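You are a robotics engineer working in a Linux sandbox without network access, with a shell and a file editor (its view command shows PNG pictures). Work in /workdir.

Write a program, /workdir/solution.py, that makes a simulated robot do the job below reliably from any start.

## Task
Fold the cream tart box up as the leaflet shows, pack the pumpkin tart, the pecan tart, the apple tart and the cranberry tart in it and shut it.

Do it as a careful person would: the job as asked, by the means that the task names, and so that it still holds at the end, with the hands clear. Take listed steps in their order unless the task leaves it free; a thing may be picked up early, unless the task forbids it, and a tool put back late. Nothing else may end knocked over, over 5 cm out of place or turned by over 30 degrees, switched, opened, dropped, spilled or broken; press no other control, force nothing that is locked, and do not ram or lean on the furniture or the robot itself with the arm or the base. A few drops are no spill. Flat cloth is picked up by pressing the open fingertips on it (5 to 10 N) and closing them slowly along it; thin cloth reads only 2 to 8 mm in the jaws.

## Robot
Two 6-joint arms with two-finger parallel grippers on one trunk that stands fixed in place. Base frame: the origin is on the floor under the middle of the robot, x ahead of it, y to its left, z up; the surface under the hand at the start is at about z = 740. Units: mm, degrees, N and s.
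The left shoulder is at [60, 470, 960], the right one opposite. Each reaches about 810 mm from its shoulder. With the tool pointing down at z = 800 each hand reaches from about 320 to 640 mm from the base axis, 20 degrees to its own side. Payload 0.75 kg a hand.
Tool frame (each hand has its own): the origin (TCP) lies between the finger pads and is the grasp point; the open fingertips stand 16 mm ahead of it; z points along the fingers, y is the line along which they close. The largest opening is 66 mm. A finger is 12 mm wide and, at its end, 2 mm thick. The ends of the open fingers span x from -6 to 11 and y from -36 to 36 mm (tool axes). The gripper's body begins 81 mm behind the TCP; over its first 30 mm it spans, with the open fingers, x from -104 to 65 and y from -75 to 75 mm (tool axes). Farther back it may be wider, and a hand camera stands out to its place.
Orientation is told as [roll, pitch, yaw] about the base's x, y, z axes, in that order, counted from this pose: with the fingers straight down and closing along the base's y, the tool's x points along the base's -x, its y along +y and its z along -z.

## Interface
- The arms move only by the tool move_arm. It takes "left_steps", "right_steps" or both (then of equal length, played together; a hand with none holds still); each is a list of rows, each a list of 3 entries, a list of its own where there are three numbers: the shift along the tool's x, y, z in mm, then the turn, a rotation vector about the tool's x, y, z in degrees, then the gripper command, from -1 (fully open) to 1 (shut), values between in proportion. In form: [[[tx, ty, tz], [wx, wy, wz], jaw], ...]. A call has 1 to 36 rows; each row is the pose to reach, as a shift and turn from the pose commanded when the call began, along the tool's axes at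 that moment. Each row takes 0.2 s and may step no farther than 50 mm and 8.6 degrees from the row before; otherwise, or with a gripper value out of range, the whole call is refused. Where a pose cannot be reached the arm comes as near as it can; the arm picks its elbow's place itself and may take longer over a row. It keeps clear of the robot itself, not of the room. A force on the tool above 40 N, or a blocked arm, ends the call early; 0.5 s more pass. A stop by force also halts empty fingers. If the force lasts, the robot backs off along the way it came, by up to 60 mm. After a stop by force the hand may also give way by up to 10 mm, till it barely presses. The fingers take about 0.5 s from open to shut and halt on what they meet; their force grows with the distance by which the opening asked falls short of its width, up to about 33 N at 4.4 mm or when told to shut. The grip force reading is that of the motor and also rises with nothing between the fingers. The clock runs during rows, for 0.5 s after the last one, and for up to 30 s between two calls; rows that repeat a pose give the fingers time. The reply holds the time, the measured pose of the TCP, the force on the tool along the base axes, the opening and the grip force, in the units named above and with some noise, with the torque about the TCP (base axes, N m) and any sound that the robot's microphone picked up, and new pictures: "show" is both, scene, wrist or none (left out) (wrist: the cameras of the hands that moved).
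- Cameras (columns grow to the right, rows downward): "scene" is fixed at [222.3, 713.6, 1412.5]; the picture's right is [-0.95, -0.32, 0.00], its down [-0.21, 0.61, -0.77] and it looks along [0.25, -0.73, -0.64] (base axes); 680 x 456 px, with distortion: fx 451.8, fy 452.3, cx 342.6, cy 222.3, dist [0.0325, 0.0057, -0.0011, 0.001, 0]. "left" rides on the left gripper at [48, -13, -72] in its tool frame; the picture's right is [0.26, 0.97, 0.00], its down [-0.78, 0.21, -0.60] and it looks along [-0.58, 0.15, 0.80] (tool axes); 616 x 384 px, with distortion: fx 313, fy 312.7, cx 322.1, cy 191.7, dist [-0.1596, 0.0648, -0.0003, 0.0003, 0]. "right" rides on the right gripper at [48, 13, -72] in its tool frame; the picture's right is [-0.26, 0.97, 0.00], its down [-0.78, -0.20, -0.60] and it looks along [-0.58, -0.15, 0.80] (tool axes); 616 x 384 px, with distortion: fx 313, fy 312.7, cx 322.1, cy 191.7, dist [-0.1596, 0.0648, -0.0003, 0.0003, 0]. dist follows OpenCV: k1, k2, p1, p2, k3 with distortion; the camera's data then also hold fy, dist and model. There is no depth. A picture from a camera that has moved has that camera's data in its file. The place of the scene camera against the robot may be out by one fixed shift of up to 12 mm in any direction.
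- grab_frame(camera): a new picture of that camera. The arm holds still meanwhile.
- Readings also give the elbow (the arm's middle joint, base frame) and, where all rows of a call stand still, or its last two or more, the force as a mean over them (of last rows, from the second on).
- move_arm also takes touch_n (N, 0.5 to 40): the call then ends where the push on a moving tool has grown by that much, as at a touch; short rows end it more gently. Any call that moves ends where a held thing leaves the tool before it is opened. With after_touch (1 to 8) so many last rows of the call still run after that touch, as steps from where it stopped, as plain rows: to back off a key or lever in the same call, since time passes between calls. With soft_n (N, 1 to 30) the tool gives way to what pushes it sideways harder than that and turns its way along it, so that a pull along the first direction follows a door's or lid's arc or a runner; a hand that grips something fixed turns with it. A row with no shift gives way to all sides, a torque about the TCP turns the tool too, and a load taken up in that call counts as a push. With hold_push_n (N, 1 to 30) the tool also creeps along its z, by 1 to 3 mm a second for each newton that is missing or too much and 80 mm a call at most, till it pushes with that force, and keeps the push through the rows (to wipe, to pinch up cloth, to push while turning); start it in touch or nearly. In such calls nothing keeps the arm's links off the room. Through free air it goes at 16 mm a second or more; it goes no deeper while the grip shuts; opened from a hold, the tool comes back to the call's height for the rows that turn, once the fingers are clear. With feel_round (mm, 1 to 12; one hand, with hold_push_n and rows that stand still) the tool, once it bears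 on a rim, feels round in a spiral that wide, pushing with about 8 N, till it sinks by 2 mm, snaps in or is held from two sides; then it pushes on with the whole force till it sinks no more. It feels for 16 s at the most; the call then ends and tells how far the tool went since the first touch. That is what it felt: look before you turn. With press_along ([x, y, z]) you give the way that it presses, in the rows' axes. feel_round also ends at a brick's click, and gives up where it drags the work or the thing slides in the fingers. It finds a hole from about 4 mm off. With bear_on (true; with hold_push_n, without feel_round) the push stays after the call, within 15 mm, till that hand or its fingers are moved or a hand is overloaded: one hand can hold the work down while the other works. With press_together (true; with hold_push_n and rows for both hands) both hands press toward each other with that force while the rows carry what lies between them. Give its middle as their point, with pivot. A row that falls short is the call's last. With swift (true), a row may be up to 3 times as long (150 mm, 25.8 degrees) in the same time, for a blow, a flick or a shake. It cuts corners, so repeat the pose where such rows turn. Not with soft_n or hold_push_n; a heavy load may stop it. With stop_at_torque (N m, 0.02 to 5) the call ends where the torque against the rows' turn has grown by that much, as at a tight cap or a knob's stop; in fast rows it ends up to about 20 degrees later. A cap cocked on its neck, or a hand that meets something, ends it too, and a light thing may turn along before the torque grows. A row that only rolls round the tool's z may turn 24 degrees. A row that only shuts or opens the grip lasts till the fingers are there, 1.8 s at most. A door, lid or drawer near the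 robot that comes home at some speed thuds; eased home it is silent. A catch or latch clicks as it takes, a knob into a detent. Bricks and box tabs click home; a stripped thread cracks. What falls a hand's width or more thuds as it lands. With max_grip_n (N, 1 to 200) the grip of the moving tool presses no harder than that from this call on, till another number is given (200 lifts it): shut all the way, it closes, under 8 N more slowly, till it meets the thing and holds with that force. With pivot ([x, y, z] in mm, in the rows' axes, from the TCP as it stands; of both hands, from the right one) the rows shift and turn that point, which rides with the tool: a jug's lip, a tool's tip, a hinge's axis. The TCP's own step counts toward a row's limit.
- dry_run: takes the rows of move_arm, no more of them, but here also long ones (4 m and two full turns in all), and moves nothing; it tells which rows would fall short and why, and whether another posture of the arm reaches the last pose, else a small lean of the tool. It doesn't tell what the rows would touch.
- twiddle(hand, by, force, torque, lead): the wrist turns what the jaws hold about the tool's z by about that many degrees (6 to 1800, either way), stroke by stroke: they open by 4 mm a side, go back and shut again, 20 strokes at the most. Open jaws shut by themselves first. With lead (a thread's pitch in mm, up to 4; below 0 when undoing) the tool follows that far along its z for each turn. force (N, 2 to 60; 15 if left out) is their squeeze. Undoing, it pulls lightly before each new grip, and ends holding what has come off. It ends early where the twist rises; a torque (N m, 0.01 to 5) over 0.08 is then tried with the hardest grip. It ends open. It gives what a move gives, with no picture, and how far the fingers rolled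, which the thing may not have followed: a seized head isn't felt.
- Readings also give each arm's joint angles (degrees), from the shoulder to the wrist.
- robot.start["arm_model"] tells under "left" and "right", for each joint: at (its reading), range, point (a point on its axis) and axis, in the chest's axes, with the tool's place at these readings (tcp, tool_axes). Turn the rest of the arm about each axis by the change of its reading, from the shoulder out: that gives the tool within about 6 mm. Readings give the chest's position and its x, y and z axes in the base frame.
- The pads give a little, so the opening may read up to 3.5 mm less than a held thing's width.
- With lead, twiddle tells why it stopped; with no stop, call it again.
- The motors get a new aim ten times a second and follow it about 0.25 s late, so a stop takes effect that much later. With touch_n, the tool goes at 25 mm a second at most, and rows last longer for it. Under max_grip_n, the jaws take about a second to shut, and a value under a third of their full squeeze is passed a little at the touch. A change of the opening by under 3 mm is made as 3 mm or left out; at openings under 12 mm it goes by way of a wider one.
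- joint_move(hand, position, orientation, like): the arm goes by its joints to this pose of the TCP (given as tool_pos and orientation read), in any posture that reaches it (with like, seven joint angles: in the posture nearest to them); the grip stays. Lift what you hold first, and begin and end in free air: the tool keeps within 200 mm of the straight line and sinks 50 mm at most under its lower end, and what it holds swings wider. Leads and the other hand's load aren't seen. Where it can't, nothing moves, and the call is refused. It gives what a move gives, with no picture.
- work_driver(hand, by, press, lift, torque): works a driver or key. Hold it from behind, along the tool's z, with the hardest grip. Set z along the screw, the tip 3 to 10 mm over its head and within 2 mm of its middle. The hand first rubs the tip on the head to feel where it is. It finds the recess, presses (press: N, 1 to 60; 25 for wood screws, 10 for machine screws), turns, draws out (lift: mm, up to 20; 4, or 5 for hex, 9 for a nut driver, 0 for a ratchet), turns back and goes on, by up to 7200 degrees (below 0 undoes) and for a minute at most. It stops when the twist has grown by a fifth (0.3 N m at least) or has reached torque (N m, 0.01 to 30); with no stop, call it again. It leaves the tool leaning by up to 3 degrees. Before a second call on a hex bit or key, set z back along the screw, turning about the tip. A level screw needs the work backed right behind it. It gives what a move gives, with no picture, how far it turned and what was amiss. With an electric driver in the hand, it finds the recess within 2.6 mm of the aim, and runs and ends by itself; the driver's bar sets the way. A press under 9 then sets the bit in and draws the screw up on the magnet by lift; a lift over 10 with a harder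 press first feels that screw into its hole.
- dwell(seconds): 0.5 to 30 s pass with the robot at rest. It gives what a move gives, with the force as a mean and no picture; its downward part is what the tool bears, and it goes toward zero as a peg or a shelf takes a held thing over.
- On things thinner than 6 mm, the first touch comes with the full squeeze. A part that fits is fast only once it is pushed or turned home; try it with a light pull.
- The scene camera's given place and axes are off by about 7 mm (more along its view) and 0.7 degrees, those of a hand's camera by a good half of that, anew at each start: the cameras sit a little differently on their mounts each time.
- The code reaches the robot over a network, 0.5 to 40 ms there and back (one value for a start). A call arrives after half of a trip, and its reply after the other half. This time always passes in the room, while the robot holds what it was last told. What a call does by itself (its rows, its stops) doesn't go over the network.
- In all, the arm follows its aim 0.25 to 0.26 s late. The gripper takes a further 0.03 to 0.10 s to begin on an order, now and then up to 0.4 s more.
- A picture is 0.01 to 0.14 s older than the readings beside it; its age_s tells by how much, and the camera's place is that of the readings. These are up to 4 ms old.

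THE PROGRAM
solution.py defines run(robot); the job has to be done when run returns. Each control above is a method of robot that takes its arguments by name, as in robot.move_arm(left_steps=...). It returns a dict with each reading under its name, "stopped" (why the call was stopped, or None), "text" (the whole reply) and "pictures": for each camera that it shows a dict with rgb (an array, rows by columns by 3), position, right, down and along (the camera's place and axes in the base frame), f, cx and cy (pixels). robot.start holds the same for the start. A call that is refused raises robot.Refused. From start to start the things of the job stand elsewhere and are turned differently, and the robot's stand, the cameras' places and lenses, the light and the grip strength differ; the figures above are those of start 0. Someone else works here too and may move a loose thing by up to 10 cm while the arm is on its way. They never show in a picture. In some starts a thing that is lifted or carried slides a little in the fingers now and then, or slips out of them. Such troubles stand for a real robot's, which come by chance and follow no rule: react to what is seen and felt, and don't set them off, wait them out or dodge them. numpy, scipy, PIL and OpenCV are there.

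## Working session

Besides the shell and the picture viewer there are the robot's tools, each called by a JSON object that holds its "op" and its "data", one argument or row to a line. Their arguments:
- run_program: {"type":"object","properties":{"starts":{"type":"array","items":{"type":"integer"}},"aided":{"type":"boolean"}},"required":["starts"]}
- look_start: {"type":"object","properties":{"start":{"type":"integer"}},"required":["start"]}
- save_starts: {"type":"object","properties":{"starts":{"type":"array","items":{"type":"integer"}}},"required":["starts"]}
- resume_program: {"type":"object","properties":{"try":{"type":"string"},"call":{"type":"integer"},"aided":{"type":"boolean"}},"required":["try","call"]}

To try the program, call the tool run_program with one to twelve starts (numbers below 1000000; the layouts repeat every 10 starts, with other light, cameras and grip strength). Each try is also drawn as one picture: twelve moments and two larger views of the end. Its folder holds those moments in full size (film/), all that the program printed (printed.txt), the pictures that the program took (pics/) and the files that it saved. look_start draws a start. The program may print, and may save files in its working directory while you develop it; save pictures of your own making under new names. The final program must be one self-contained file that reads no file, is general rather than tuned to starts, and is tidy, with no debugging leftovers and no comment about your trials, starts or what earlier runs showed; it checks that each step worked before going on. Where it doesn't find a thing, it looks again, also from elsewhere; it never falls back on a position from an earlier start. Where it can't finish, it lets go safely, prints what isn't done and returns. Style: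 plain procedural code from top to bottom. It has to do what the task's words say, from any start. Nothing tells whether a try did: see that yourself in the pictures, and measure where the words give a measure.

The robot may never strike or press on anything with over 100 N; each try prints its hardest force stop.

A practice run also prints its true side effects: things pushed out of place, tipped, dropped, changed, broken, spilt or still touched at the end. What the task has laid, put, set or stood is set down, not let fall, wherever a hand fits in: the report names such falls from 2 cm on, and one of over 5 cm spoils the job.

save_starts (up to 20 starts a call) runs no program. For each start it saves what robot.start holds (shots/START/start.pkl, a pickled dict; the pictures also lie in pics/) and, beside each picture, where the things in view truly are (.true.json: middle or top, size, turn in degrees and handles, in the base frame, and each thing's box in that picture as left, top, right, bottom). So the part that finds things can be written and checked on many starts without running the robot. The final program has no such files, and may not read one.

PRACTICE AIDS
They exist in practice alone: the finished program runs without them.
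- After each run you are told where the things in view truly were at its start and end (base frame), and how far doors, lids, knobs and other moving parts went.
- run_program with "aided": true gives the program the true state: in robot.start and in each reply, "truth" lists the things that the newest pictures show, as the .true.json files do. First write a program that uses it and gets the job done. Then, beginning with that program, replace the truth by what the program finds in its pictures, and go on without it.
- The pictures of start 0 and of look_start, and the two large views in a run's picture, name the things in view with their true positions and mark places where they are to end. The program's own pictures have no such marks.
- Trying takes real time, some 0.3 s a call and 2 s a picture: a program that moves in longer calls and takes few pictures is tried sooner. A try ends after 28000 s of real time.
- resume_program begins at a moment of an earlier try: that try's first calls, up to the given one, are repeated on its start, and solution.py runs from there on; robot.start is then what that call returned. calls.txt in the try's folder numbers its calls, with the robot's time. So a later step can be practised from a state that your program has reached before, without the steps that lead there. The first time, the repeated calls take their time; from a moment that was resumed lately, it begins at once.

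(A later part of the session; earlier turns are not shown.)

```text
truly, at the start (base frame, mm): cream tart box middle [482.0, 13.0, 741.0], turned 14.0 degrees; pumpkin tart middle [403.0, -270.0, 762.0], turned -68.0 degrees; cream tart box inside top [482.0, 15.0, 743.0], turned 14.0 degrees; pecan tart middle [436.0, -350.0, 762.0], turned -28.0 degrees; apple tart middle [492.0, -234.0, 762.0], turned 12.0 degrees; cranberry tart middle [524.0, -313.0, 762.0], turned 52.0 degrees; cream tart box left back ear middle [352.0, 90.0, 741.0], turned to 0.0 degrees (shut 90.0, open 0.0); cream tart box left side middle [379.0, -14.0, 741.0], turned to -0.0 degrees (shut 90.0, open 0.0); serving board middle [464.0, -292.0, 746.0], turned -68.0 degrees; cream tart box left lid wing middle [336.0, 195.0, 741.0], turned to 0.0 degrees (shut 90.0, open 0.0); cream tart box left front ear middle [405.0, -118.0, 741.0], turned to -0.0 degrees (shut 90.0, open 0.0); cream tart box back wall middle [456.0, 117.0, 741.0], turned to -0.0 degrees (shut 90.0, open 0.0); cream tart box lid middle [430.0, 216.0, 741.0], turned to 0.0 degrees (shut 90.0, open 0.0); cream tart box inner wall middle [523.0, -146.0, 741.0], turned to -0.0 degrees (shut 90.0, open 0.0); cream tart box front wall middle [509.0, -91.0, 741.0], turned to -0.0 degrees (shut 90.0, open 0.0); cream tart box wall top middle [516.0, -119.0, 741.0], turned to -0.0 degrees (shut 90.0, open 0.0)
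truly, at the end (base frame, mm): cream tart box middle [378.0, -37.0, 742.0], turned 7.0 degrees; pumpkin tart middle [403.0, -270.0, 762.0], turned -68.0 degrees; cream tart box inside top [378.0, -35.0, 743.0], turned 7.0 degrees; pecan tart middle [436.0, -350.0, 762.0], turned -28.0 degrees; apple tart middle [492.0, -234.0, 762.0], turned 12.0 degrees; cranberry tart middle [524.0, -313.0, 762.0], turned 52.0 degrees; cream tart box lid flap middle [341.0, 267.0, 742.0], turned to 0.0 degrees (shut 90.0, open 0.0); cream tart box wall top middle [392.0, -149.0, 785.0], turned to 43.9 degrees (shut 90.0, open 0.0); serving board middle [464.0, -292.0, 746.0], turned -68.0 degrees; cream tart box inner wall middle [389.0, -124.0, 793.0], turned to 72.7 degrees (shut 90.0, open 0.0); cream tart box left front ear middle [336.0, -122.0, 767.0], turned to 88.3 degrees (shut 90.0, open 0.0); cream tart box front wall middle [390.0, -134.0, 762.0], turned to 52.1 degrees (shut 90.0, open 0.0); cream tart box lid middle [352.0, 171.0, 741.0], turned to -0.0 degrees (shut 90.0, open 0.0); cream tart box left lid wing middle [256.0, 162.0, 742.0], turned to 0.0 degrees (shut 90.0, open 0.0); cream tart box right lid wing middle [448.0, 186.0, 742.0], turned to 0.0 degrees (shut 90.0, open 0.0); cream tart box right front ear middle [439.0, -109.0, 767.0], turned to 87.7 degrees (shut 90.0, open 0.0)
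truly, parts that move: cream tart box left back ear turns from 90 (shut) to 0 (open) degrees: 0 at the start, -68.9 to 158.9 on the way, 84.8 at the end; cream tart box left side turns from 90 (shut) to 0 (open) degrees: -0 at the start, -0 to 158 on the way, 90.4 at the end; cream tart box left lid wing turns from 90 (shut) to 0 (open) degrees: 0 at the start, 0 to 0 on the way, 0 at the end; cream tart box left front ear turns from 90 (shut) to 0 (open) degrees: -0 at the start, -69 to 154.9 on the way, 88.3 at the end; cream tart box back wall turns from 90 (shut) to 0 (open) degrees: -0 at the start, -0.4 to 1.4 on the way, -0 at the end; cream tart box lid turns from 90 (shut) to 0 (open) degrees: 0 at the start, 0 to 0.1 on the way, -0 at the end; cream tart box inner wall turns from 90 (shut) to 0 (open) degrees: -0 at the start, -0 to 123 on the way, 72.7 at the end; cream tart box front wall turns from 90 (shut) to 0 (open) degrees: -0 at the start, -0.1 to 90.5 on the way, 52.1 at the end

start 84: the program ran to its end; ended at 1483 s after 919 calls; force stops 1, the hardest at 40 N; side effects: none; picture: runs/091_start84/film.png
truly, at the start (base frame, mm): cream tart box middle [465.0, 39.0, 741.0], turned 0.0 degrees; pumpkin tart middle [364.0, -298.0, 762.0], turned -77.0 degrees; cream tart box inside top [465.0, 40.0, 743.0], turned 0.0 degrees; pecan tart middle [382.0, -382.0, 762.0], turned -37.0 degrees; apple tart middle [457.0, -277.0, 762.0], turned 3.0 degrees; cranberry tart middle [476.0, -361.0, 762.0], turned 43.0 degrees; cream tart box left side middle [357.0, 40.0, 741.0], turned to -0.0 degrees (shut 90.0, open 0.0); cream tart box left front ear middle [357.0, -68.0, 741.0], turned to -0.0 degrees (shut 90.0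, open 0.0); serving board middle [420.0, -329.0, 746.0], turned -77.0 degrees; cream tart box left back ear middle [358.0, 146.0, 741.0], turned to 0.0 degrees (shut 90.0, open 0.0); cream tart box front wall middle [464.0, -69.0, 741.0], turned to -0.0 degrees (shut 90.0, open 0.0); cream tart box wall top middle [463.0, -97.0, 741.0], turned to -0.0 degrees (shut 90.0, open 0.0); cream tart box inner wall middle [463.0, -126.0, 741.0], turned to -0.0 degrees (shut 90.0, open 0.0); cream tart box back wall middle [465.0, 146.0, 741.0], turned to -0.0 degrees (shut 90.0, open 0.0); cream tart box left lid wing middle [370.0, 252.0, 741.0], turned to 0.0 degrees (shut 90.0, open 0.0); cream tart box right side middle [572.0, 38.0, 741.0], turned to -0.0 degrees (shut 90.0, open 0.0)
truly, at the end (base frame, mm): cream tart box middle [373.0, -9.0, 742.0], turned 40.0 degrees; pumpkin tart middle [364.0, -298.0, 762.0], turned -77.0 degrees; cream tart box inside top [372.0, -7.0, 743.0], turned 40.0 degrees; pecan tart middle [382.0, -382.0, 762.0], turned -37.0 degrees; apple tart middle [457.0, -277.0, 762.0], turned 3.0 degrees; cranberry tart middle [476.0, -361.0, 762.0], turned 43.0 degrees; serving board middle [420.0, -329.0, 746.0], turned -77.0 degrees; cream tart box right lid wing middle [313.0, 217.0, 742.0], turned to 0.2 degrees (shut 90.0, open 0.0); cream tart box lid flap middle [178.0, 228.0, 741.0], turned to -0.0 degrees (shut 90.0, open 0.0); cream tart box left front ear middle [383.0, -102.0, 767.0], turned to 89.5 degrees (shut 90.0, open 0.0); cream tart box lid middle [240.0, 153.0, 742.0], turned to -0.0 degrees (shut 90.0, open 0.0); cream tart box wall top middle [445.0, -96.0, 785.0], turned to 37.4 degrees (shut 90.0, open 0.0); cream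 tart box inner wall middle [430.0, -77.0, 796.0], turned to 73.6 degrees (shut 90.0, open 0.0); cream tart box right back ear middle [362.0, 89.0, 767.0], turned to 81.7 degrees (shut 90.0, open 0.0); cream tart box left side middle [311.0, -60.0, 767.0], turned to 90.8 degrees (shut 90.0, open 0.0); cream tart box front wall middle [435.0, -84.0, 762.0], turned to 52.1 degrees (shut 90.0, open 0.0)
truly, parts that move: cream tart box left side turns from 90 (shut) to 0 (open) degrees: -0 at the start, -0 to 158.8 on the way, 90.8 at the end; cream tart box left front ear turns from 90 (shut) to 0 (open) degrees: -0 at the start, -71.6 to 158.6 on the way, 89.5 at the end; cream tart box left back ear turns from 90 (shut) to 0 (open) degrees: 0 at the start, -71.6 to 160 on the way, 91 at the end; cream tart box front wall turns from 90 (shut) to 0 (open) degrees: -0 at the start, -0 to 90.6 on the way, 52.1 at the end; cream tart box wall top turns from 90 (shut) to 0 (open) degrees: -0 at the start, -0 to 72.9 on the way, 37.4 at the end; cream tart box inner wall turns from 90 (shut) to 0 (open) degrees: -0 at the start, -0 to 124.3 on the way, 73.6 at the end; cream tart box back wall turns from 90 (shut) to 0 (open) degrees: -0 at the start, -0.6 to 0.4 on the way, 0 at the end; cream tart box left lid wing turns from 90 (shut) to 0 (open) degrees: 0 at the start, 0 to 0 on the way, 0 at the end

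start 85: the program ran to its end; ended at 1831 s after 1129 calls; force stops 0; side effects: none; picture: runs/091_start85/film.png
truly, at the start (base frame, mm): cream tart box middle [314.0, 139.0, 741.0], turned 15.0 degrees; pumpkin tart middle [510.0, -91.0, 762.0], turned -43.0 degrees; cream tart box inside top [314.0, 140.0, 743.0], turned 15.0 degrees; pecan tart middle [573.0, -149.0, 762.0], turned -3.0 degrees; apple tart middle [575.0, -20.0, 762.0], turned 37.0 degrees; cranberry tart middle [638.0, -78.0, 762.0], turned 77.0 degrees; cream tart box front wall middle [342.0, 35.0, 741.0], turned to -0.0 degrees (shut 90.0, open 0.0); cream tart box right side middle [417.0, 167.0, 741.0], turned to -0.0 degrees (shut 90.0, open 0.0); cream tart box wall top middle [350.0, 7.0, 741.0], turned to -0.0 degrees (shut 90.0, open 0.0); cream tart box left side middle [211.0, 110.0, 741.0], turned to -0.0 degrees (shut 90.0, open 0.0); cream tart box right front ear middle [446.0, 63.0, 741.0], turned to -0.0 degrees (shut 90.0, open 0.0); cream tart box inner wall middle [358.0, -20.0, 741.0], turned to 0.0 degrees (shut 90.0, open 0.0); cream tart box back wall middle [286.0, 242.0, 741.0], turned to -0.0 degrees (shut 90.0, open 0.0); cream tart box left front ear middle [239.0, 7.0, 741.0], turned to -0.0 degrees (shut 90.0, open 0.0); cream tart box right back ear middle [389.0, 270.0, 741.0], turned to 0.0 degrees (shut 90.0, open 0.0); cream tart box left back ear middle [183.0, 213.0, 741.0], turned to 0.0 degrees (shut 90.0, open 0.0)
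truly, at the end (base frame, mm): cream tart box middle [363.0, 15.0, 741.0], turned 21.0 degrees; box leaflet middle [606.0, 402.0, 873.0], turned -57.0 degrees; cream tart box back wall middle [334.0, 92.0, 767.0], turned to 87.7 degrees (shut 90.0, open 0.0); cream tart box wall top middle [391.0, -59.0, 792.0], turned to 94.8 degrees (shut 90.0, open 0.0); cream tart box front wall middle [392.0, -62.0, 767.0], turned to 89.5 degrees (shut 90.0, open 0.0); cream tart box inner wall middle [390.0, -55.0, 767.0], turned to 84.3 degrees (shut 90.0, open 0.0); cream tart box lid middle [360.0, 21.0, 789.0], turned to 94.7 degrees (shut 90.0, open 0.0); cream tart box right lid wing middle [432.0, 46.0, 769.0], turned to 93.1 degrees (shut 90.0, open 0.0); cream tart box right side middle [439.0, 43.0, 767.0], turned to 91.3 degrees (shut 90.0, open 0.0); cream tart box left side middle [287.0, -14.0, 767.0], turned to 91.3 degrees (shut 90.0, open 0.0); cream tart box left lid wing middle [290.0, -8.0, 769.0], turned to 92.8 degrees (shut 90.0, open 0.0)
truly, parts that move: cream tart box front wall turns from 90 (shut) to 0 (open) degrees: -0 at the start, -0.1 to 90.5 on the way, 89.5 at the end; cream tart box right side turns from 90 (shut) to 0 (open) degrees: -0 at the start, -0 to 159.7 on the way, 91.3 at the end; cream tart box wall top turns from 90 (shut) to 0 (open) degrees: -0 at the start, -0.5 to 102.4 on the way, 94.8 at the end; cream tart box left side turns from 90 (shut) to 0 (open) degrees: -0 at the start, -0 to 158 on the way, 91.3 at the end; cream tart box right front ear turns from 90 (shut) to 0 (open) degrees: -0 at the start, -74.6 to 155.4 on the way, 89.6 at the end; cream tart box inner wall turns from 90 (shut) to 0 (open) degrees: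 0 at the start, 0 to 108.8 on the way, 84.3 at the end; cream tart box back wall turns from 90 (shut) to 0 (open) degrees: -0 at the start, -1.1 to 90.5 on the way, 87.7 at the end; cream tart box left front ear turns from 90 (shut) to 0 (open) degrees: -0 at the start, -69.1 to 159 on the way, 89.6 at the end

start 86: the program ran to its end; ended at 114 s after 95 calls; force stops 0; side effects: none; picture: runs/091_start86/film.png
truly, at the start (base frame, mm): cream tart box middle [419.0, 138.0, 741.0], turned 62.0 degrees; pumpkin tart middle [526.0, -133.0, 762.0], turned -38.0 degrees; cream tart box inside top [418.0, 139.0, 743.0], turned 62.0 degrees; pecan tart middle [594.0, -185.0, 762.0], turned 2.0 degrees; apple tart middle [585.0, -57.0, 762.0], turned 42.0 degrees; cranberry tart middle [653.0, -109.0, 762.0], turned 82.0 degrees; cream tart box back wall middle [325.0, 188.0, 741.0], turned to -0.0 degrees (shut 90.0, open 0.0); cream tart box left back ear middle [275.0, 94.0, 741.0], turned to 0.0 degrees (shut 90.0, open 0.0); cream tart box left side middle [369.0, 43.0, 741.0], turned to -0.0 degrees (shut 90.0, open 0.0); cream tart box lid middle [234.0, 236.0, 741.0], turned to 0.0 degrees (shut 90.0, open 0.0); cream tart box left lid wing middle [186.0, 152.0, 741.0], turned to 0.0 degrees (shut 90.0, open 0.0); cream tart box right back ear middle [375.0, 283.0, 741.0], turned to 0.0 degrees (shut 90.0, open 0.0); cream tart box right side middle [470.0, 233.0, 741.0], turned to -0.0 degrees (shut 90.0, open 0.0); cream tart box front wall middle [514.0, 88.0, 741.0], turned to -0.0 degrees (shut 90.0, open 0.0); cream tart box left front ear middle [464.0, -7.0, 741.0], turned to -0.0 degrees (shut 90.0, open 0.0); cream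 tart box right lid wing middle [277.0, 323.0, 741.0], turned to 0.0 degrees (shut 90.0, open 0.0)
truly, at the end (base frame, mm): cream tart box middle [419.0, 138.0, 741.0], turned 62.0 degrees; pumpkin tart middle [526.0, -133.0, 762.0], turned -38.0 degrees; cream tart box inside top [418.0, 139.0, 743.0], turned 62.0 degrees; pecan tart middle [594.0, -185.0, 762.0], turned 2.0 degrees; apple tart middle [585.0, -57.0, 762.0], turned 42.0 degrees; cranberry tart middle [653.0, -109.0, 762.0], turned 82.0 degrees; cream tart box right lid wing middle [277.0, 323.0, 741.0], turned to 0.0 degrees (shut 90.0, open 0.0); cream tart box right back ear middle [375.0, 283.0, 741.0], turned to 0.0 degrees (shut 90.0, open 0.0); cream tart box lid middle [234.0, 236.0, 741.0], turned to 0.0 degrees (shut 90.0, open 0.0); cream tart box back wall middle [325.0, 188.0, 741.0], turned to -0.0 degrees (shut 90.0, open 0.0); cream tart box right side middle [470.0, 233.0, 741.0], turned to -0.0 degrees (shut 90.0, open 0.0); cream tart box lid flap middle [148.0, 282.0, 741.0], turned to 0.0 degrees (shut 90.0, open 0.0); box leaflet middle [607.0, 453.0, 873.0], turned -49.0 degrees; cream tart box left lid wing middle [186.0, 152.0, 741.0], turned to 0.0 degrees (shut 90.0, open 0.0); serving board middle [590.0, -121.0, 746.0], turned -38.0 degrees; cream tart box left back ear middle [275.0, 94.0, 741.0], turned to 0.0 degrees (shut 90.0, open 0.0)
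truly, parts that move: cream tart box back wall turns from 90 (shut) to 0 (open) degrees: -0 at the start, -0 to -0 on the way, -0 at the end; cream tart box left back ear turns from 90 (shut) to 0 (open) degrees: 0 at the start, 0 to 0 on the way, 0 at the end; cream tart box left side turns from 90 (shut) to 0 (open) degrees: -0 at the start, -0 to -0 on the way, -0 at the end; cream tart box lid turns from 90 (shut) to 0 (open) degrees: 0 at the start, 0 to 0 on the way, 0 at the end; cream tart box left lid wing turns from 90 (shut) to 0 (open) degrees: 0 at the start, 0 to 0 on the way, 0 at the end; cream tart box right back ear turns from 90 (shut) to 0 (open) degrees: 0 at the start, 0 to 0 on the way, 0 at the end; cream tart box right side turns from 90 (shut) to 0 (open) degrees: -0 at the start, -0 to -0 on the way, -0 at the end; cream tart box front wall turns from 90 (shut) to 0 (open) degrees: -0 at the start, -0 to -0 on the way, -0 at the end

start 87: the program ran to its end; ended at 1370 s after 861 calls; force stops 1, the hardest at 40 N; side effects: none; picture: runs/091_start87/film.png
truly, at the start (base frame, mm): cream tart box middle [403.0, 24.0, 741.0], turned -10.0 degrees; pumpkin tart middle [439.0, -222.0, 762.0], turned -102.0 degrees; cream tart box inside top [404.0, 25.0, 743.0], turned -10.0 degrees; pecan tart middle [421.0, -306.0, 762.0], turned -62.0 degrees; apple tart middle [533.0, -242.0, 762.0], turned -22.0 degrees; cranberry tart middle [515.0, -326.0, 762.0], turned 18.0 degrees; cream tart box left side middle [298.0, 42.0, 741.0], turned to -0.0 degrees (shut 90.0, open 0.0); cream tart box left front ear middle [280.0, -64.0, 741.0], turned to -0.0 degrees (shut 90.0, open 0.0); cream tart box front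 wall middle [385.0, -82.0, 741.0], turned to -0.0 degrees (shut 90.0, open 0.0); cream tart box wall top middle [380.0, -110.0, 741.0], turned to -0.0 degrees (shut 90.0, open 0.0); cream tart box left back ear middle [316.0, 147.0, 741.0], turned to 0.0 degrees (shut 90.0, open 0.0); cream tart box inner wall middle [376.0, -139.0, 741.0], turned to -0.0 degrees (shut 90.0, open 0.0); cream tart box back wall middle [421.0, 130.0, 741.0], turned to -0.0 degrees (shut 90.0, open 0.0); serving board middle [477.0, -274.0, 746.0], turned -102.0 degrees; cream tart box right side middle [509.0, 6.0, 741.0], turned to -0.0 degrees (shut 90.0, open 0.0); cream tart box right front ear middle [491.0, -100.0, 741.0], turned to -0.0 degrees (shut 90.0, open 0.0)
truly, at the end (base frame, mm): cream tart box middle [377.0, 46.0, 742.0], turned -15.0 degrees; pumpkin tart middle [439.0, -222.0, 762.0], turned -102.0 degrees; cream tart box inside top [378.0, 48.0, 743.0], turned -15.0 degrees; pecan tart middle [421.0, -306.0, 762.0], turned -62.0 degrees; apple tart middle [533.0, -242.0, 762.0], turned -22.0 degrees; cranberry tart middle [515.0, -326.0, 762.0], turned 18.0 degrees; cream tart box left lid wing middle [339.0, 277.0, 742.0], turned to 0.0 degrees (shut 90.0, open 0.0); cream tart box lid flap middle [456.0, 343.0, 742.0], turned to 0.0 degrees (shut 90.0, open 0.0); serving board middle [477.0, -274.0, 746.0], turned -102.0 degrees; cream tart box lid middle [431.0, 249.0, 742.0], turned to -0.0 degrees (shut 90.0, open 0.0); cream tart box left back ear middle [347.0, 138.0, 766.0], turned to 85.7 degrees (shut 90.0, open 0.0); cream tart box back wall middle [405.0, 150.0, 742.0], turned to 0.0 degrees (shut 90.0, open 0.0); cream tart box wall top middle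 [348.0, -63.0, 785.0], turned to 34.0 degrees (shut 90.0, open 0.0); cream tart box right lid wing middle [525.0, 227.0, 742.0], turned to 0.1 degrees (shut 90.0, open 0.0); cream tart box right back ear middle [448.0, 109.0, 766.0], turned to 89.5 degrees (shut 90.0, open 0.0); cream tart box inner wall middle [354.0, -40.0, 796.0], turned to 77.2 degrees (shut 90.0, open 0.0)
truly, parts that move: cream tart box left side turns from 90 (shut) to 0 (open) degrees: -0 at the start, -0 to 159.1 on the way, 91.7 at the end; cream tart box left front ear turns from 90 (shut) to 0 (open) degrees: -0 at the start, -72.7 to 161 on the way, 89.3 at the end; cream tart box front wall turns from 90 (shut) to 0 (open) degrees: -0 at the start, -0.1 to 90.7 on the way, 52.2 at the end; cream tart box wall top turns from 90 (shut) to 0 (open) degrees: -0 at the start, -0.1 to 60.4 on the way, 34 at the end; cream tart box left back ear turns from 90 (shut) to 0 (open) degrees: 0 at the start, -72.6 to 159.6 on the way, 85.7 at the end; cream tart box inner wall turns from 90 (shut) to 0 (open) degrees: -0 at the start, -0.1 to 133.2 on the way, 77.2 at the end; cream tart box back wall turns from 90 (shut) to 0 (open) degrees: -0 at the start, -0.1 to 0.3 on the way, 0 at the end; cream tart box right side turns from 90 (shut) to 0 (open) degrees: -0 at the start, -0 to 159.2 on the way, 91.7 at the end

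start 88: the program ran to its end; ended at 1560 s after 993 calls; force stops 0; side effects: none; picture: runs/091_start88/film.png
truly, at the start (base frame, mm): cream tart box middle [424.0, 154.0, 741.0], turned 67.0 degrees; pumpkin tart middle [530.0, -94.0, 762.0], turned -49.0 degrees; cream tart box inside top [422.0, 155.0, 743.0], turned 67.0 degrees; pecan tart middle [587.0, -159.0, 762.0], turned -9.0 degrees; apple tart middle [602.0, -31.0, 762.0], turned 31.0 degrees; cranberry tart middle [659.0, -95.0, 762.0], turned 71.0 degrees; cream tart box left back ear middle [284.0, 96.0, 741.0], turned to 0.0 degrees (shut 90.0, open 0.0); cream tart box left side middle [383.0, 55.0, 741.0], turned to -0.0 degrees (shut 90.0, open 0.0); cream tart box back wall middle [325.0, 195.0, 741.0], turned to -0.0 degrees (shut 90.0, open 0.0); cream tart box left lid wing middle [190.0, 147.0, 741.0], turned to 0.0 degrees (shut 90.0, open 0.0); cream tart box left front ear middle [482.0, 14.0, 741.0], turned to -0.0 degrees (shut 90.0, open 0.0); cream tart box lid middle [230.0, 235.0, 741.0], turned to 0.0 degrees (shut 90.0, open 0.0); cream tart box front wall middle [523.0, 113.0, 741.0], turned to -0.0 degrees (shut 90.0, open 0.0); cream tart box right back ear middle [366.0, 294.0, 741.0], turned to 0.0 degrees (shut 90.0, open 0.0); cream tart box right side middle [465.0, 253.0, 741.0], turned to -0.0 degrees (shut 90.0, open 0.0); cream tart box wall top middle [549.0, 102.0, 741.0], turned to -0.0 degrees (shut 90.0, open 0.0)
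truly, at the end (base frame, mm): cream tart box middle [374.0, 49.0, 742.0], turned 5.0 degrees; pumpkin tart middle [530.0, -94.0, 762.0], turned -49.0 degrees; cream tart box inside top [374.0, 51.0, 743.0], turned 5.0 degrees; pecan tart middle [587.0, -159.0, 762.0], turned -9.0 degrees; apple tart middle [602.0, -31.0, 762.0], turned 31.0 degrees; cranberry tart middle [659.0, -95.0, 762.0], turned 71.0 degrees; cream tart box lid flap middle [349.0, 355.0, 742.0], turned to 0.0 degrees (shut 90.0, open 0.0); cream tart box lid middle [357.0, 258.0, 742.0], turned to -0.0 degrees (shut 90.0, open 0.0); cream tart box left lid wing middle [260.0, 253.0, 742.0], turned to 0.1 degrees (shut 90.0, open 0.0); cream tart box right lid wing middle [453.0, 269.0, 742.0], turned to 0.1 degrees (shut 90.0, open 0.0); cream tart box left back ear middle [315.0, 126.0, 766.0], turned to 84.5 degrees (shut 90.0, open 0.0); cream tart box back wall middle [365.0, 156.0, 742.0], turned to 0.0 degrees (shut 90.0, open 0.0); cream tart box right back ear middle [420.0, 135.0, 767.0], turned to 83.5 degrees (shut 90.0, open 0.0); box leaflet middle [626.0, 359.0, 873.0], turned -55.0 degrees; cream tart box wall top middle [383.0, -63.0, 785.0], turned to 45.0 degrees (shut 90.0, open 0.0); cream tart box inner wall middle [381.0, -38.0, 794.0], turned to 69.5 degrees (shut 90.0, open 0.0)
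truly, parts that move: cream tart box left back ear turns from 90 (shut) to 0 (open) degrees: 0 at the start, -66.8 to 164.8 on the way, 84.5 at the end; cream tart box left side turns from 90 (shut) to 0 (open) degrees: -0 at the start, -0 to 157.3 on the way, 91.1 at the end; cream tart box back wall turns from 90 (shut) to 0 (open) degrees: -0 at the start, -0.5 to 1 on the way, 0 at the end; cream tart box left lid wing turns from 90 (shut) to 0 (open) degrees: 0 at the start, 0 to 0.1 on the way, 0.1 at the end; cream tart box left front ear turns from 90 (shut) to 0 (open) degrees: -0 at the start, -66.8 to 155.1 on the way, 88.7 at the end; cream tart box lid turns from 90 (shut) to 0 (open) degrees: 0 at the start, 0 to 0.1 on the way, -0 at the end; cream tart box front wall turns from 90 (shut) to 0 (open) degrees: -0 at the start, -0.2 to 90.5 on the way, 52.1 at the end; cream tart box right back ear turns from 90 (shut) to 0 (open) degrees: 0 at the start, -72.9 to 160 on the way, 83.5 at the end

start 89: the program ran to its end; ended at 1454 s after 899 calls; force stops 0; side effects: none; picture: runs/091_start89/film.png
truly, at the start (base frame, mm): cream tart box middle [448.0, 55.0, 741.0], turned 19.0 degrees; pumpkin tart middle [365.0, -245.0, 762.0], turned -96.0 degrees; cream tart box inside top [447.0, 57.0, 743.0], turned 19.0 degrees; pecan tart middle [356.0, -330.0, 762.0], turned -56.0 degrees; apple tart middle [460.0, -255.0, 762.0], turned -16.0 degrees; cranberry tart middle [451.0, -340.0, 762.0], turned 24.0 degrees; cream tart box left side middle [347.0, 20.0, 741.0], turned to -0.0 degrees (shut 90.0, open 0.0); cream tart box left back ear middle [311.0, 121.0, 741.0], turned to 0.0 degrees (shut 90.0, open 0.0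); cream tart box left front ear middle [383.0, -82.0, 741.0], turned to -0.0 degrees (shut 90.0, open 0.0); cream tart box back wall middle [412.0, 157.0, 741.0], turned to -0.0 degrees (shut 90.0, open 0.0); cream tart box front wall middle [483.0, -46.0, 741.0], turned to -0.0 degrees (shut 90.0, open 0.0); serving board middle [408.0, -292.0, 746.0], turned -96.0 degrees; cream tart box wall top middle [493.0, -73.0, 741.0], turned to -0.0 degrees (shut 90.0, open 0.0); cream tart box left lid wing middle [286.0, 224.0, 741.0], turned to 0.0 degrees (shut 90.0, open 0.0); cream tart box inner wall middle [502.0, -100.0, 741.0], turned to -0.0 degrees (shut 90.0, open 0.0); cream tart box lid middle [378.0, 253.0, 741.0], turned to 0.0 degrees (shut 90.0, open 0.0)
truly, at the end (base frame, mm): serving board middle [408.0, -292.0, 746.0], turned -96.0 degrees; cream tart box wall top middle [386.0, -137.0, 792.0], turned to 91.3 degrees (shut 90.0, open 0.0); cream tart box front wall middle [387.0, -140.0, 767.0], turned to 89.4 degrees (shut 90.0, open 0.0); cream tart box inner wall middle [386.0, -133.0, 767.0], turned to 87.9 degrees (shut 90.0, open 0.0); cream tart box lid flap middle [386.0, -129.0, 768.0], turned to 86.1 degrees (shut 90.0, open 0.0); cream tart box lid middle [379.0, -52.0, 791.0], turned to 93.6 degrees (shut 90.0, open 0.0); cream tart box left side middle [298.0, -66.0, 767.0], turned to 89.6 degrees (shut 90.0, open 0.0); cream tart box left lid wing middle [303.0, -61.0, 771.0], turned to 92.5 degrees (shut 90.0, open 0.0); cream tart box right side middle [461.0, -51.0, 767.0], turned to 89.6 degrees (shut 90.0, open 0.0); cream tart box back wall middle [372.0, 24.0, 767.0], turned to 87.6 degrees (shut 90.0, open 0.0); cream tart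 box left back ear middle [320.0, 15.0, 767.0], turned to 89.4 degrees (shut 90.0, open 0.0)
truly, parts that move: cream tart box left side turns from 90 (shut) to 0 (open) degrees: -0 at the start, -0 to 157.8 on the way, 89.6 at the end; cream tart box left back ear turns from 90 (shut) to 0 (open) degrees: 0 at the start, -68.4 to 158.2 on the way, 89.4 at the end; cream tart box left front ear turns from 90 (shut) to 0 (open) degrees: -0 at the start, -68.5 to 157.2 on the way, 89.6 at the end; cream tart box back wall turns from 90 (shut) to 0 (open) degrees: -0 at the start, -2.6 to 90.5 on the way, 87.6 at the end; cream tart box front wall turns from 90 (shut) to 0 (open) degrees: -0 at the start, -0.1 to 90.5 on the way, 89.4 at the end; cream tart box wall top turns from 90 (shut) to 0 (open) degrees: -0 at the start, -0 to 97.7 on the way, 91.3 at the end; cream tart box left lid wing turns from 90 (shut) to 0 (open) degrees: 0 at the start, 0 to 156.9 on the way, 92.5 at the end; cream tart box inner wall turns from 90 (shut) to 0 (open) degrees: -0 at the start, -0 to 110.6 on the way, 87.9 at the end

start 90: the program ran to its end; ended at 1375 s after 840 calls; force stops 1, the hardest at 40 N; side effects: none; picture: runs/091_start90/film.png
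truly, at the start (base frame, mm): cream tart box middle [425.0, 19.0, 741.0], turned 13.0 degrees; pumpkin tart middle [360.0, -273.0, 762.0], turned -77.0 degrees; cream tart box inside top [424.0, 21.0, 743.0], turned 13.0 degrees; pecan tart middle [379.0, -357.0, 762.0], turned -37.0 degrees; apple tart middle [454.0, -252.0, 762.0], turned 3.0 degrees; cranberry tart middle [472.0, -336.0, 762.0], turned 43.0 degrees; cream tart box left side middle [321.0, -5.0, 741.0], turned to 0.0 degrees (shut 90.0, open 0.0); cream tart box left back ear middle [296.0, 99.0, 741.0], turned to 0.0 degrees (shut 90.0, open 0.0); cream tart box back wall middle [400.0, 124.0, 741.0], turned to -0.0 degrees (shut 90.0, open 0.0); cream tart box left front ear middle [345.0, -110.0, 741.0], turned to -0.0 degrees (shut 90.0, open 0.0); cream tart box front wall middle [449.0, -85.0, 741.0], turned to -0.0 degrees (shut 90.0, open 0.0); cream tart box wall top middle [456.0, -113.0, 741.0], turned to -0.0 degrees (shut 90.0, open 0.0); cream tart box right side middle [529.0, 44.0, 741.0], turned to -0.0 degrees (shut 90.0, open 0.0); serving board middle [416.0, -304.0, 746.0], turned -77.0 degrees; cream tart box left lid wing middle [282.0, 204.0, 741.0], turned to 0.0 degrees (shut 90.0, open 0.0); cream tart box lid middle [377.0, 223.0, 741.0], turned to 0.0 degrees (shut 90.0, open 0.0)
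truly, at the end (base frame, mm): cream tart box middle [368.0, -15.0, 742.0], turned 7.0 degrees; pumpkin tart middle [360.0, -273.0, 762.0], turned -77.0 degrees; cream tart box inside top [368.0, -14.0, 743.0], turned 7.0 degrees; pecan tart middle [379.0, -357.0, 762.0], turned -37.0 degrees; apple tart middle [454.0, -252.0, 762.0], turned 3.0 degrees; cranberry tart middle [472.0, -336.0, 762.0], turned 43.0 degrees; cream tart box lid flap middle [330.0, 289.0, 742.0], turned to 0.0 degrees (shut 90.0, open 0.0); serving board middle [416.0, -304.0, 746.0], turned -77.0 degrees; cream tart box lid middle [342.0, 192.0, 741.0], turned to -0.0 degrees (shut 90.0, open 0.0); cream tart box wall top middle [383.0, -128.0, 785.0], turned to 34.5 degrees (shut 90.0, open 0.0); cream tart box inner wall middle [380.0, -105.0, 798.0], turned to 70.4 degrees (shut 90.0, open 0.0); cream tart box left lid wing middle [246.0, 183.0, 742.0], turned to 0.0 degrees (shut 90.0, open 0.0); cream tart box right lid wing middle [438.0, 208.0, 742.0], turned to 0.0 degrees (shut 90.0, open 0.0); cream tart box left front ear middle [327.0, -100.0, 766.0], turned to 88.5 degrees (shut 90.0, open 0.0); cream tart box front wall middle [381.0, -112.0, 762.0], turned to 52.1 degrees (shut 90.0, open 0.0); cream tart box right front ear middle [429.0, -87.0, 766.0], turned to 88.5 degrees (shut 90.0, open 0.0)
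truly, parts that move: cream tart box left side turns from 90 (shut) to 0 (open) degrees: 0 at the start, 0 to 157.9 on the way, 91.5 at the end; cream tart box left back ear turns from 90 (shut) to 0 (open) degrees: 0 at the start, -68.6 to 158.3 on the way, 85.6 at the end; cream tart box back wall turns from 90 (shut) to 0 (open) degrees: -0 at the start, -0.3 to 0.2 on the way, -0 at the end; cream tart box left front ear turns from 90 (shut) to 0 (open) degrees: -0 at the start, -68.6 to 155.1 on the way, 88.5 at the end; cream tart box front wall turns from 90 (shut) to 0 (open) degrees: -0 at the start, -0.1 to 90.6 on the way, 52.1 at the end; cream tart box wall top turns from 90 (shut) to 0 (open) degrees: -0 at the start, -0 to 80.4 on the way, 34.5 at the end; cream tart box right side turns from 90 (shut) to 0 (open) degrees: -0 at the start, -0 to 159.3 on the way, 91.4 at the end; cream tart box left lid wing turns from 90 (shut) to 0 (open) degrees: 0 at the start, 0 to 0 on the way, 0 at the end

start 93: the program ran to its end; ended at 1269 s after 744 calls; force stops 1, the hardest at 40 N; side effects: tart box left side is still touched; picture: runs/091_start93/film.png
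truly, at the start (base frame, mm): cream tart box middle [424.0, 103.0, 741.0], turned 24.0 degrees; pumpkin tart middle [367.0, -231.0, 762.0], turned -102.0 degrees; cream tart box inside top [423.0, 105.0, 743.0], turned 24.0 degrees; pecan tart middle [349.0, -315.0, 762.0], turned -62.0 degrees; apple tart middle [461.0, -252.0, 762.0], turned -22.0 degrees; cranberry tart middle [443.0, -336.0, 762.0], turned 18.0 degrees; serving board middle [405.0, -283.0, 746.0], turned -102.0 degrees; cream tart box left side middle [326.0, 59.0, 741.0], turned to -0.0 degrees (shut 90.0, open 0.0); cream tart box left front ear middle [371.0, -39.0, 741.0], turned to -0.0 degrees (shut 90.0, open 0.0); cream tart box left back ear middle [282.0, 156.0, 741.0], turned to 0.0 degrees (shut 90.0, open 0.0); cream tart box front wall middle [468.0, 5.0, 741.0], turned to -0.0 degrees (shut 90.0, open 0.0); cream tart box wall top middle [480.0, -21.0, 741.0], turned to -0.0 degrees (shut 90.0, open 0.0); cream tart box back wall middle [379.0, 201.0, 741.0], turned to -0.0 degrees (shut 90.0, open 0.0); cream tart box inner wall middle [492.0, -47.0, 741.0], turned to -0.0 degrees (shut 90.0, open 0.0); cream tart box left lid wing middle [248.0, 256.0, 741.0], turned to 0.0 degrees (shut 90.0, open 0.0); cream tart box right side middle [521.0, 148.0, 741.0], turned to -0.0 degrees (shut 90.0, open 0.0)
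truly, at the end (base frame, mm): cream tart box middle [290.0, -272.0, 763.0], turned 21.0 degrees; pumpkin tart middle [366.0, -231.0, 762.0], turned -102.0 degrees; cream tart box inside top [289.0, -271.0, 764.0], turned 21.0 degrees; apple tart middle [461.0, -252.0, 762.0], turned -22.0 degrees; cranberry tart middle [443.0, -336.0, 762.0], turned 18.0 degrees; cream tart box inner wall middle [308.0, -386.0, 835.0], turned to 63.9 degrees (shut 90.0, open 0.0); cream tart box right front ear middle [354.0, -329.0, 815.0], turned to 86.9 degrees (shut 90.0, open 0.0); cream tart box wall top middle [317.0, -388.0, 810.0], turned to -5.1 degrees (shut 90.0, open 0.0); cream tart box right side middle [355.0, -244.0, 813.0], turned to 85.1 degrees (shut 90.0, open 0.0); cream tart box front wall middle [316.0, -367.0, 790.0], turned to 41.1 degrees (shut 90.0, open 0.0); cream tart box left front ear middle [260.0, -365.0, 779.0], turned to 87.0 degrees (shut 90.0, open 0.0); cream tart box right back ear middle [303.0, -168.0, 797.0], turned to 65.7 degrees (shut 90.0, open 0.0); cream tart box left side middle [209.0, -300.0, 761.0], turned to 90.0 degrees (shut 90.0, open 0.0); serving board middle [405.0, -283.0, 746.0], turned -102.0 degrees; cream tart box left back ear middle [209.0, -217.0, 761.0], turned to 89.5 degrees (shut 90.0, open 0.0); cream tart box back wall middle [255.0, -171.0, 750.0], turned to 0.0 degrees (shut 90.0, open 0.0)
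truly, parts that move: cream tart box left side turns from 90 (shut) to 0 (open) degrees: -0 at the start, -0 to 157.5 on the way, 90 at the end; cream tart box left front ear turns from 90 (shut) to 0 (open) degrees: -0 at the start, -67.4 to 153.7 on the way, 87 at the end; cream tart box left back ear turns from 90 (shut) to 0 (open) degrees: 0 at the start, -67.3 to 160.9 on the way, 89.5 at the end; cream tart box front wall turns from 90 (shut) to 0 (open) degrees: -0 at the start, -0 to 90.5 on the way, 41.1 at the end; cream tart box wall top turns from 90 (shut) to 0 (open) degrees: -0 at the start, -48.1 to 96.1 on the way, -5.1 at the end; cream tart box back wall turns from 90 (shut) to 0 (open) degrees: -0 at the start, -0.2 to 13.5 on the way, 0 at the end; cream tart box inner wall turns from 90 (shut) to 0 (open) degrees: -0 at the start, -0 to 116.3 on the way, 63.9 at the end; cream tart box left lid wing turns from 90 (shut) to 0 (open) degrees: 0 at the start, -0.7 to 0 on the way, -0.7 at the end
```

```bash
cd /workdir; for s in 82 84 87 88 90; do echo "== $s"; sed -n '/^8 /,$p' runs/091_start$s/out.txt | grep -v "  > \|carry" | cut -c1-150 | head -32; done
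```

```text
== 82
8 stand the left side upright n 353 t 592
   hand right cost 4.0 clear 18 posture 0 n 353
   look 2 [402.8 125.  -18. ] err [ 1.4  1.3 -0.6] LS 92/92 n 382
9 stand the right side upright n 382 t 631
   hand right cost 6.0 clear 18 posture 0 n 382
   look 2 [401.6 123.6 -18.5] err [ 0.2  0.8 -0.2] RS 92/92 n 407
10 lift the inner wall n 407 t 666
   hand left cost 0.0 clear 7 posture 0 n 407
   look 2 [409.4 134.1 -19.6] err [-0.1 -0.6 -0.2] WT 6/0 IW -1/3 n 432
   hand left cost 0.0 clear 6 posture 0 n 432
   look 2 [413.4 143.8 -19.7] err [-0.1  1.2 -0.3] WT 11/3 IW 22/31 n 459
11 fold the front wall n 459 t 754
   hand right cost 2.0 clear 18 posture 0 n 459
      hold [ 0.2 -0.2  0.4] WT 76 IW 62 n 474
   look 2 [413.8 143.9 -19.7] err [ 0.3  1.3 -0.3] FW 26/25 WT 39/42 IW 37/35 n 488
12 roll the inner wall in and lock it n 488 t 807
   look 2 [380.4 -51.2   6.1] err [ 0.2  0.9 -0.5]  n 506
   hand right cost 0.0 clear 17 posture 0 n 506
      rolled [0.5 0.8 0.5] FW 89 WT 81 IW 84 LBE 85 RBE 84 n 525
      clicks 0 n 537
      rolled [0.5 0.8 0.5] FW 89 WT 63 IW 102 LBE 85 RBE 84 n 545
      clicks 0 n 557
      rolled [0.5 0.8 0.5] FW 89 WT 62 IW 105 LBE 85 RBE 84 n 565
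      clicks 0 n 577
   look 4 [379.2 -50.    6.1] err [-1.   1.1 -0.6] FW 53/52 WT 50/44 IW 65/72 LFE 85/88 LBE 83/85 RFE 90/88 RBE 83/84 n 596
   hand right cost 2.0 clear 18 posture 0 n 596
      rolled [1.4 0.5 0.5] FW 89 WT 62 IW 104 LFE 90 n 615
      clicks 0 n 627
      rolled [ 0.4 -0.5  0.5] FW 89 WT 63 IW 106 LFE 90 n 636
      clicks 0 n 648
      rolled [ 0.4  0.5 -0.5] FW 89 WT 63 IW 106 LFE 90 n 656
      clicks 0 n 668
== 84
8 stand the left side upright n 341 t 565
   hand right cost 4.0 clear 18 posture 0 n 341
   look 2 [440.9  75.1  -5.6] err [ 0.3 -0.3  0.9] LS 92/92 n 369
9 stand the right side upright n 369 t 607
   look 2 [441.4  -1.1  18. ] err [1.5 0.4 0.5]  n 387
   hand left cost 4.0 clear 18 posture 0 n 387
   look 2 [439.6  -0.1  19. ] err [1.7 0.4 0.5] RS 92/92 n 414
10 lift the inner wall n 414 t 687
   look 2 [380.2 -25.3  42. ] err [ 1.5 -0.3  0.5]  n 432
   hand right cost 0.0 clear 11 posture 0 n 432
   look 2 [375.8  -7.5  41.8] err [2.  0.4 0.3] WT 10/5 IW 10/20 n 460
11 fold the front wall n 460 t 756
   hand right cost 0.0 clear 18 posture 0 n 460
      hold [-1.5  0.5 -0.2] FW 35 WT 20 IW 21 RS 86 n 475
   look 4 [375.4  -7.5  41.7] err [ 1.6 -0.5  0.3] FW 46/45 WT 26/20 RS 85/86 n 496
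   hand right cost 0.0 clear 18 posture 0 n 496
      hold [-1.3  0.7 -0.4] FW 29 WT 33 IW 21 n 511
   look 4 [376.   -7.4  41.7] err [ 2.1 -0.5  0.2] FW 33/31 IW 26/21 n 531
   hand right cost 2.0 clear 18 posture 0 n 531
      hold [1.7 0.7 0.8] FW 84 WT 56 IW 70 RFE 89 RBE 82 n 546
   look 4 [379.4  -7.3  43. ] err [ 1.6 -0.4  0.5] FW 44/44 WT 45/33! IW 30/45! RBE 90/82! n 564
12 roll the inner wall in and lock it n 564 t 938
   hand right cost 0.0 clear 18 posture 0 n 564
      rolled [-2.1  2.1 -0.6] FW 89 WT 62 IW 98 RFE 90 RBE 82 n 584
      clicks 0 n 596
      rolled [-2.1  2.1 -0.6] FW 89 WT 55 IW 109 RFE 90 RBE 82 n 604
Trying to roll the inner wall in and lock it: the right arm was stopped: stopped in row 1 (left hand): the force on the tool passed its limit at 40 N 
   look 4 [378.3  -6.3  42.8] err [ 2.4 -0.3  0.3] FW 53/52 WT 40/37 IW 68/72 RS 89/89 RFE 86/87 RBE 81/82 n 640
   hand right cost 2.0 clear 18 posture 0 n 640
      rolled [-1.6  0.8 -0.4] FW 89 WT 54 IW 109 n 659
      clicks 0 n 671
      rolled [-2.6  0.8 -1.4] FW 89 WT 55 IW 110 n 679
== 87
8 stand the left side upright n 360 t 586
   hand right cost 4.0 clear 18 posture 0 n 360
   look 2 [442.1  74.7  -5.5] err [ 0.5  0.8 -0.6] LS 92/92 n 387
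9 stand the right side upright n 387 t 625
   hand left cost 4.0 clear 18 posture 0 n 387
   look 2 [440.1  75.8  -3.9] err [ 0.5 -0.1 -0. ] RS 93/92 n 414
10 lift the inner wall n 414 t 664
   look 2 [400.3 150.2  -6.3] err [ 1.7  1.4 -0.4]  n 433
   hand left cost 0.0 clear 9 posture 0 n 433
   look 2 [404.7 157.9  -5.8] err [1.2 0.1 0. ] WT 7/-0 n 458
   hand left cost 0.0 clear 10 posture 0 n 458
   look 2 [408.8 168.8  -7.3] err [ 1.3  0.  -0.5] WT 11/1 IW 19/31! RS 92/92 n 484
11 fold the front wall n 484 t 776
   look 2 [382.9  51.9 -17.3] err [ 0.2  1.2 -0.4] IW 19/31! n 502
   hand right cost 2.0 clear 18 posture 0 n 502
      hold [ 0.5 -0.1  0.5] FW 9 WT 28 IW 112 n 518
   look 4 [382.8  51.6 -17.3] err [ 0.1  0.9 -0.4] FW 32/33 WT 27/14! IW 52/64! n 539
12 roll the inner wall in and lock it n 539 t 871
   hand right cost 2.0 clear 18 posture 0 n 539
Trying to roll the inner wall in and lock it: the right arm was stopped: stopped in row 2 (left hand): the force on the tool passed its limit at 40 N 
   look 2 [384.3  48.4 -14.8] err [0.6 0.7 0.1] FW 48/48 IW 63/75! LFE 90/90 n 574
   hand right cost 2.0 clear 18 posture 0 n 574
      rolled [ 0.5 -0.6  0.9] FW 90 IW 132 n 595
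      clicks 0 n 607
      rolled [-0.5 -1.6  0.9] FW 90 WT 48 IW 120 n 615
      clicks 0 n 627
      rolled [-1.5 -2.6  0.9] FW 90 WT 48 IW 119 n 635
      clicks 0 n 647
   look 4 [383.8  45.6 -15. ] err [ 1.   0.9 -0.1] FW 53/52 WT 40/34 IW 70/77 LFE 86/89 LBE 85/86 RFE 90/88 n 666
   hand right cost 2.0 clear 18 posture 1 n 666
      rolled [1.4 0.7 1.2] FW 90 WT 49 IW 123 n 687
      clicks 0 n 699
== 88
8 stand the left side upright n 415 t 653
   hand right cost 4.0 clear 18 posture 0 n 415
   look 2 [360.8  97.7   7.2] err [ 0.3 -1.5 -0.2] LS 92/92 n 441
9 stand the right side upright n 441 t 687
   hand left cost 4.0 clear 18 posture 0 n 441
   look 2 [358.9 101.2   8.4] err [ 0.5  1.1 -0. ] RS 92/92 RBE 93/92 n 468
10 lift the inner wall n 468 t 723
   look 2 [340.6 150.7   6.3] err [ 0.5 -1.3 -0.2]  n 488
   hand left cost 0.0 clear 8 posture 0 n 488
   look 2 [338.5 170.    6.1] err [-0.5 -1.  -0.3] WT 5/-0 IW -5/0 n 517
   hand left cost 0.0 clear 8 posture 0 n 517
   look 4 [342.2 188.3   4.3] err [ 0.3 -0.7 -0.2] WT 9/0 IW 12/23 n 550
11 fold the front wall n 550 t 850
   look 2 [340.8 153.9  18.7] err [ 0.7  0.9 -0.7]  n 569
   hand right cost 2.0 clear 18 posture 0 n 569
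      hold [-1.   1.8  0.8] WT 80 IW 40 n 584
   look 2 [340.3 153.8  18.7] err [ 0.2 -0.2 -0.7] FW 27/25 WT 40/44 IW 27/25 n 596
12 roll the inner wall in and lock it n 596 t 930
   look 2 [382.1  52.8   6.8] err [-0.7 -0.5 -0.6]  n 616
   hand right cost 0.0 clear 14 posture 0 n 616
      rolled [1.1 3.1 0.9] FW 88 WT 80 IW 82 n 635
      clicks 0 n 647
      rolled [1.1 2.1 0.9] FW 89 WT 68 IW 101 LBE 85 RBE 84 n 655
      clicks 0 n 667
      rolled [ 0.1  2.1 -0.1] FW 89 WT 66 IW 101 LBE 85 RBE 84 n 675
      clicks 0 n 687
   look 4 [380.   51.8   6.3] err [ 0.1 -0.5 -0.1] FW 54/52 IW 73/69 LFE 94/89! LBE 84/85 RFE 90/88 RBE 83/84 n 707
   hand right cost 2.0 clear 18 posture 0 n 707
      rolled [0.5 1.6 0.1] FW 89 WT 66 IW 103 n 727
      clicks 0 n 739
      rolled [-0.5  1.6  0.1] FW 89 WT 68 IW 105 n 749
      clicks 0 n 761
== 90
8 stand the left side upright n 354 t 601
   hand right cost 4.0 clear 18 posture 0 n 354
   look 2 [400.8 127.  -17.6] err [-0.5 -0.3 -0.5] LS 92/92 n 379
9 stand the right side upright n 379 t 637
   hand right cost 6.0 clear 18 posture 0 n 379
   look 2 [401.8 126.5 -17.8] err [ 1.5 -0.8  0.4] RS 92/92 n 405
10 lift the inner wall n 405 t 671
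   hand left cost 0.0 clear 8 posture 0 n 405
   look 2 [404.6 133.6 -18.3] err [-0.8 -0.7 -0.2] WT 6/2 IW -2/1 n 431
   hand left cost 0.0 clear 7 posture 0 n 431
   look 2 [413.4 145.7 -18.3] err [ 2.1  0.4 -0.2] WT 13/4 IW 24/30 n 457
11 fold the front wall n 457 t 756
   hand right cost 2.0 clear 18 posture 0 n 457
      hold [-0.4  1.6  0.3] WT 80 IW 55 n 472
   look 2 [410.7 145.3 -18.6] err [-0.7  0.  -0.5] FW 26/24 WT 48/45 IW 27/32 n 486
12 roll the inner wall in and lock it n 486 t 814
   look 2 [382.  -48.8   6.4] err [ 1.  -1.1 -0.5]  n 504
   hand right cost 0.0 clear 16 posture 0 n 504
      rolled [0.8 1.1 0.5] FW 3 WT 25 IW 68 n 523
      clicks 0 n 535
      rolled [0.8 1.1 0.5] FW 3 WT 24 IW 66 n 543
      clicks 0 n 555
      rolled [0.8 1.1 0.5] FW 3 WT 24 IW 66 n 563
      clicks 0 n 575
   look 4 [381.3 -48.1   6.4] err [ 0.4 -0.5 -0.5] FW 12/12 WT 32/25 IW 58/66 LS 92/92 LBE 85/86 n 595
   hand right cost 0.0 clear 11 posture 0 n 595
      rolled [0.7 0.9 0.4] FW 89 WT 50 IW 115 n 615
      clicks 0 n 627
      rolled [0.7 1.9 0.4] FW 89 WT 55 IW 111 n 635
      clicks 0 n 647
      rolled [0.7 0.9 0.4] FW 89 WT 55 IW 112 n 656
      clicks 0 n 668
```

```bash
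cd /workdir && cat runs/091_start86/out.txt | cut -c1-200; echo; sed -n '/^10 /,$p' runs/091_start93/out.txt | cut -c1-200
```

```text
   tarts n 95
Traceback (most recent call last):
  File "/workdir/dev.py", line 58, in run
    try: f(P)
         ~^^^
  File "solution.py", line 2451, in trial
    look_for_tarts(list(FILLINGS)); allot_slots(); robot.mark('surveyed')
    ~~~~~~~~~~~~~~^^^^^^^^^^^^^^^^
  File "solution.py", line 2403, in look_for_tarts
    try: _tarts(kinds)
         ~~~~~~^^^^^^^
  File "solution.py", line 1815, in look_for_tarts
    raise Trouble(f'the {kind} tart is not to be seen')
<run_path>.Trouble: the pumpkin tart is not to be seen
calls 95 robot s 113.7 real s 283 cpu 25 17:50:21

10 lift the inner wall n 368 t 594
  > lift the inner wall top None
   carry [399.4  51.6  -6.2] [340.   0.  54.] n 368
   look 2 [342.1   2.1  53.2] err [ 0.1  1.3 -0.5]  n 386
   hand right cost 0.0 clear 6 posture 0 n 386
   look 2 [330.4  19.4  52.7] err [-0.3  0.8 -1. ] WT 6/3 LFE 91/92 n 413
11 fold the front wall n 413 t 670
  > fold the front wall top None
   hand right cost 2.0 clear 18 posture 0 n 413
      hold [-0.9 -0.3  0.9] FW 35 WT 29 IW 7 n 428
   look 3 [331.5  19.   52.7] err [0.7 1.4 0. ] FW 46/46 WT 34/28 n 446
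  > fold the front wall top None
   hand right cost 0.0 clear 18 posture 0 n 446
      hold [-0.7 -0.8 -0. ] FW 31 WT 45 IW 7 n 460
   look 2 [331.5  18.9  52.6] err [-0.3  1.3 -0.2] FW 38/37 WT 47/45 IW 4/7 n 472
  > fold the front wall top None
   hand right cost 0.0 clear 18 posture 0 n 472
      hold [-0.9 -0.6 -0.1] FW 11 WT 73 IW 9 n 487
   look 2 [331.3  18.5  52.5] err [ 0.5  0.9 -0.2] FW 30/28 WT 55/52 IW 1/7 n 501
12 roll the inner wall in and lock it n 501 t 830
  > roll the inner wall in and lock it top None
   hand right cost 0.0 clear 15 posture 0 n 501
Trying to roll the inner wall in and lock it: the right arm was stopped: stopped in row 3 (left hand): the force on the tool passed its limit at 40 N (the readings are from after the stop); the comman
Backing off: the left arm was stopped: None.
   look 3 [331.6  21.6  52. ] err [-0.1  1.  -0.7] FW 47/46 n 534
  > roll the inner wall in and lock it top None
   hand right cost 4.0 clear 11 posture 0 n 534
      rolled [ 1.4 -0.   1.6] FW 57 WT 21 IW 100 LFE 99 RFE 99 n 554
      clicks 0 n 566
      rolled [-0.6 -2.   0.6] FW 41 WT 28 IW 98 LFE 103 RFE 103 n 574
      clicks 0 n 586
      rolled [-0.6 -2.   0.6] FW 60 WT 6 IW 58 n 595
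      clicks 0 n 607
   look 4 [332.4  20.   52.5] err [ 0.7  0.4 -0.2] WT 65/6! IW 110/43! LS 88/88 n 626
  > roll the inner wall in and lock it top None
   hand right cost 2.0 clear 18 posture 0 n 626
      rolled [0.4 1.1 1.2] FW 62 WT 11 RFE 110 RBE 80 n 645
      clicks 0 n 657
      rolled [-0.6  2.1  0.2] FW 54 WT 15 LFE 101 RFE 103 RBE 80 n 665
      clicks 0 n 677
      rolled [-1.6  1.1 -0.8] FW 42 WT 21 IW 104 LFE 93 RFE 95 RBE 80 n 685
      clicks 0 n 697
   look failed
   look failed
GIVING UP the box is not where or as it should be
calls 744 robot s 1269.3 real s 2843 cpu 239 17:51:17
```

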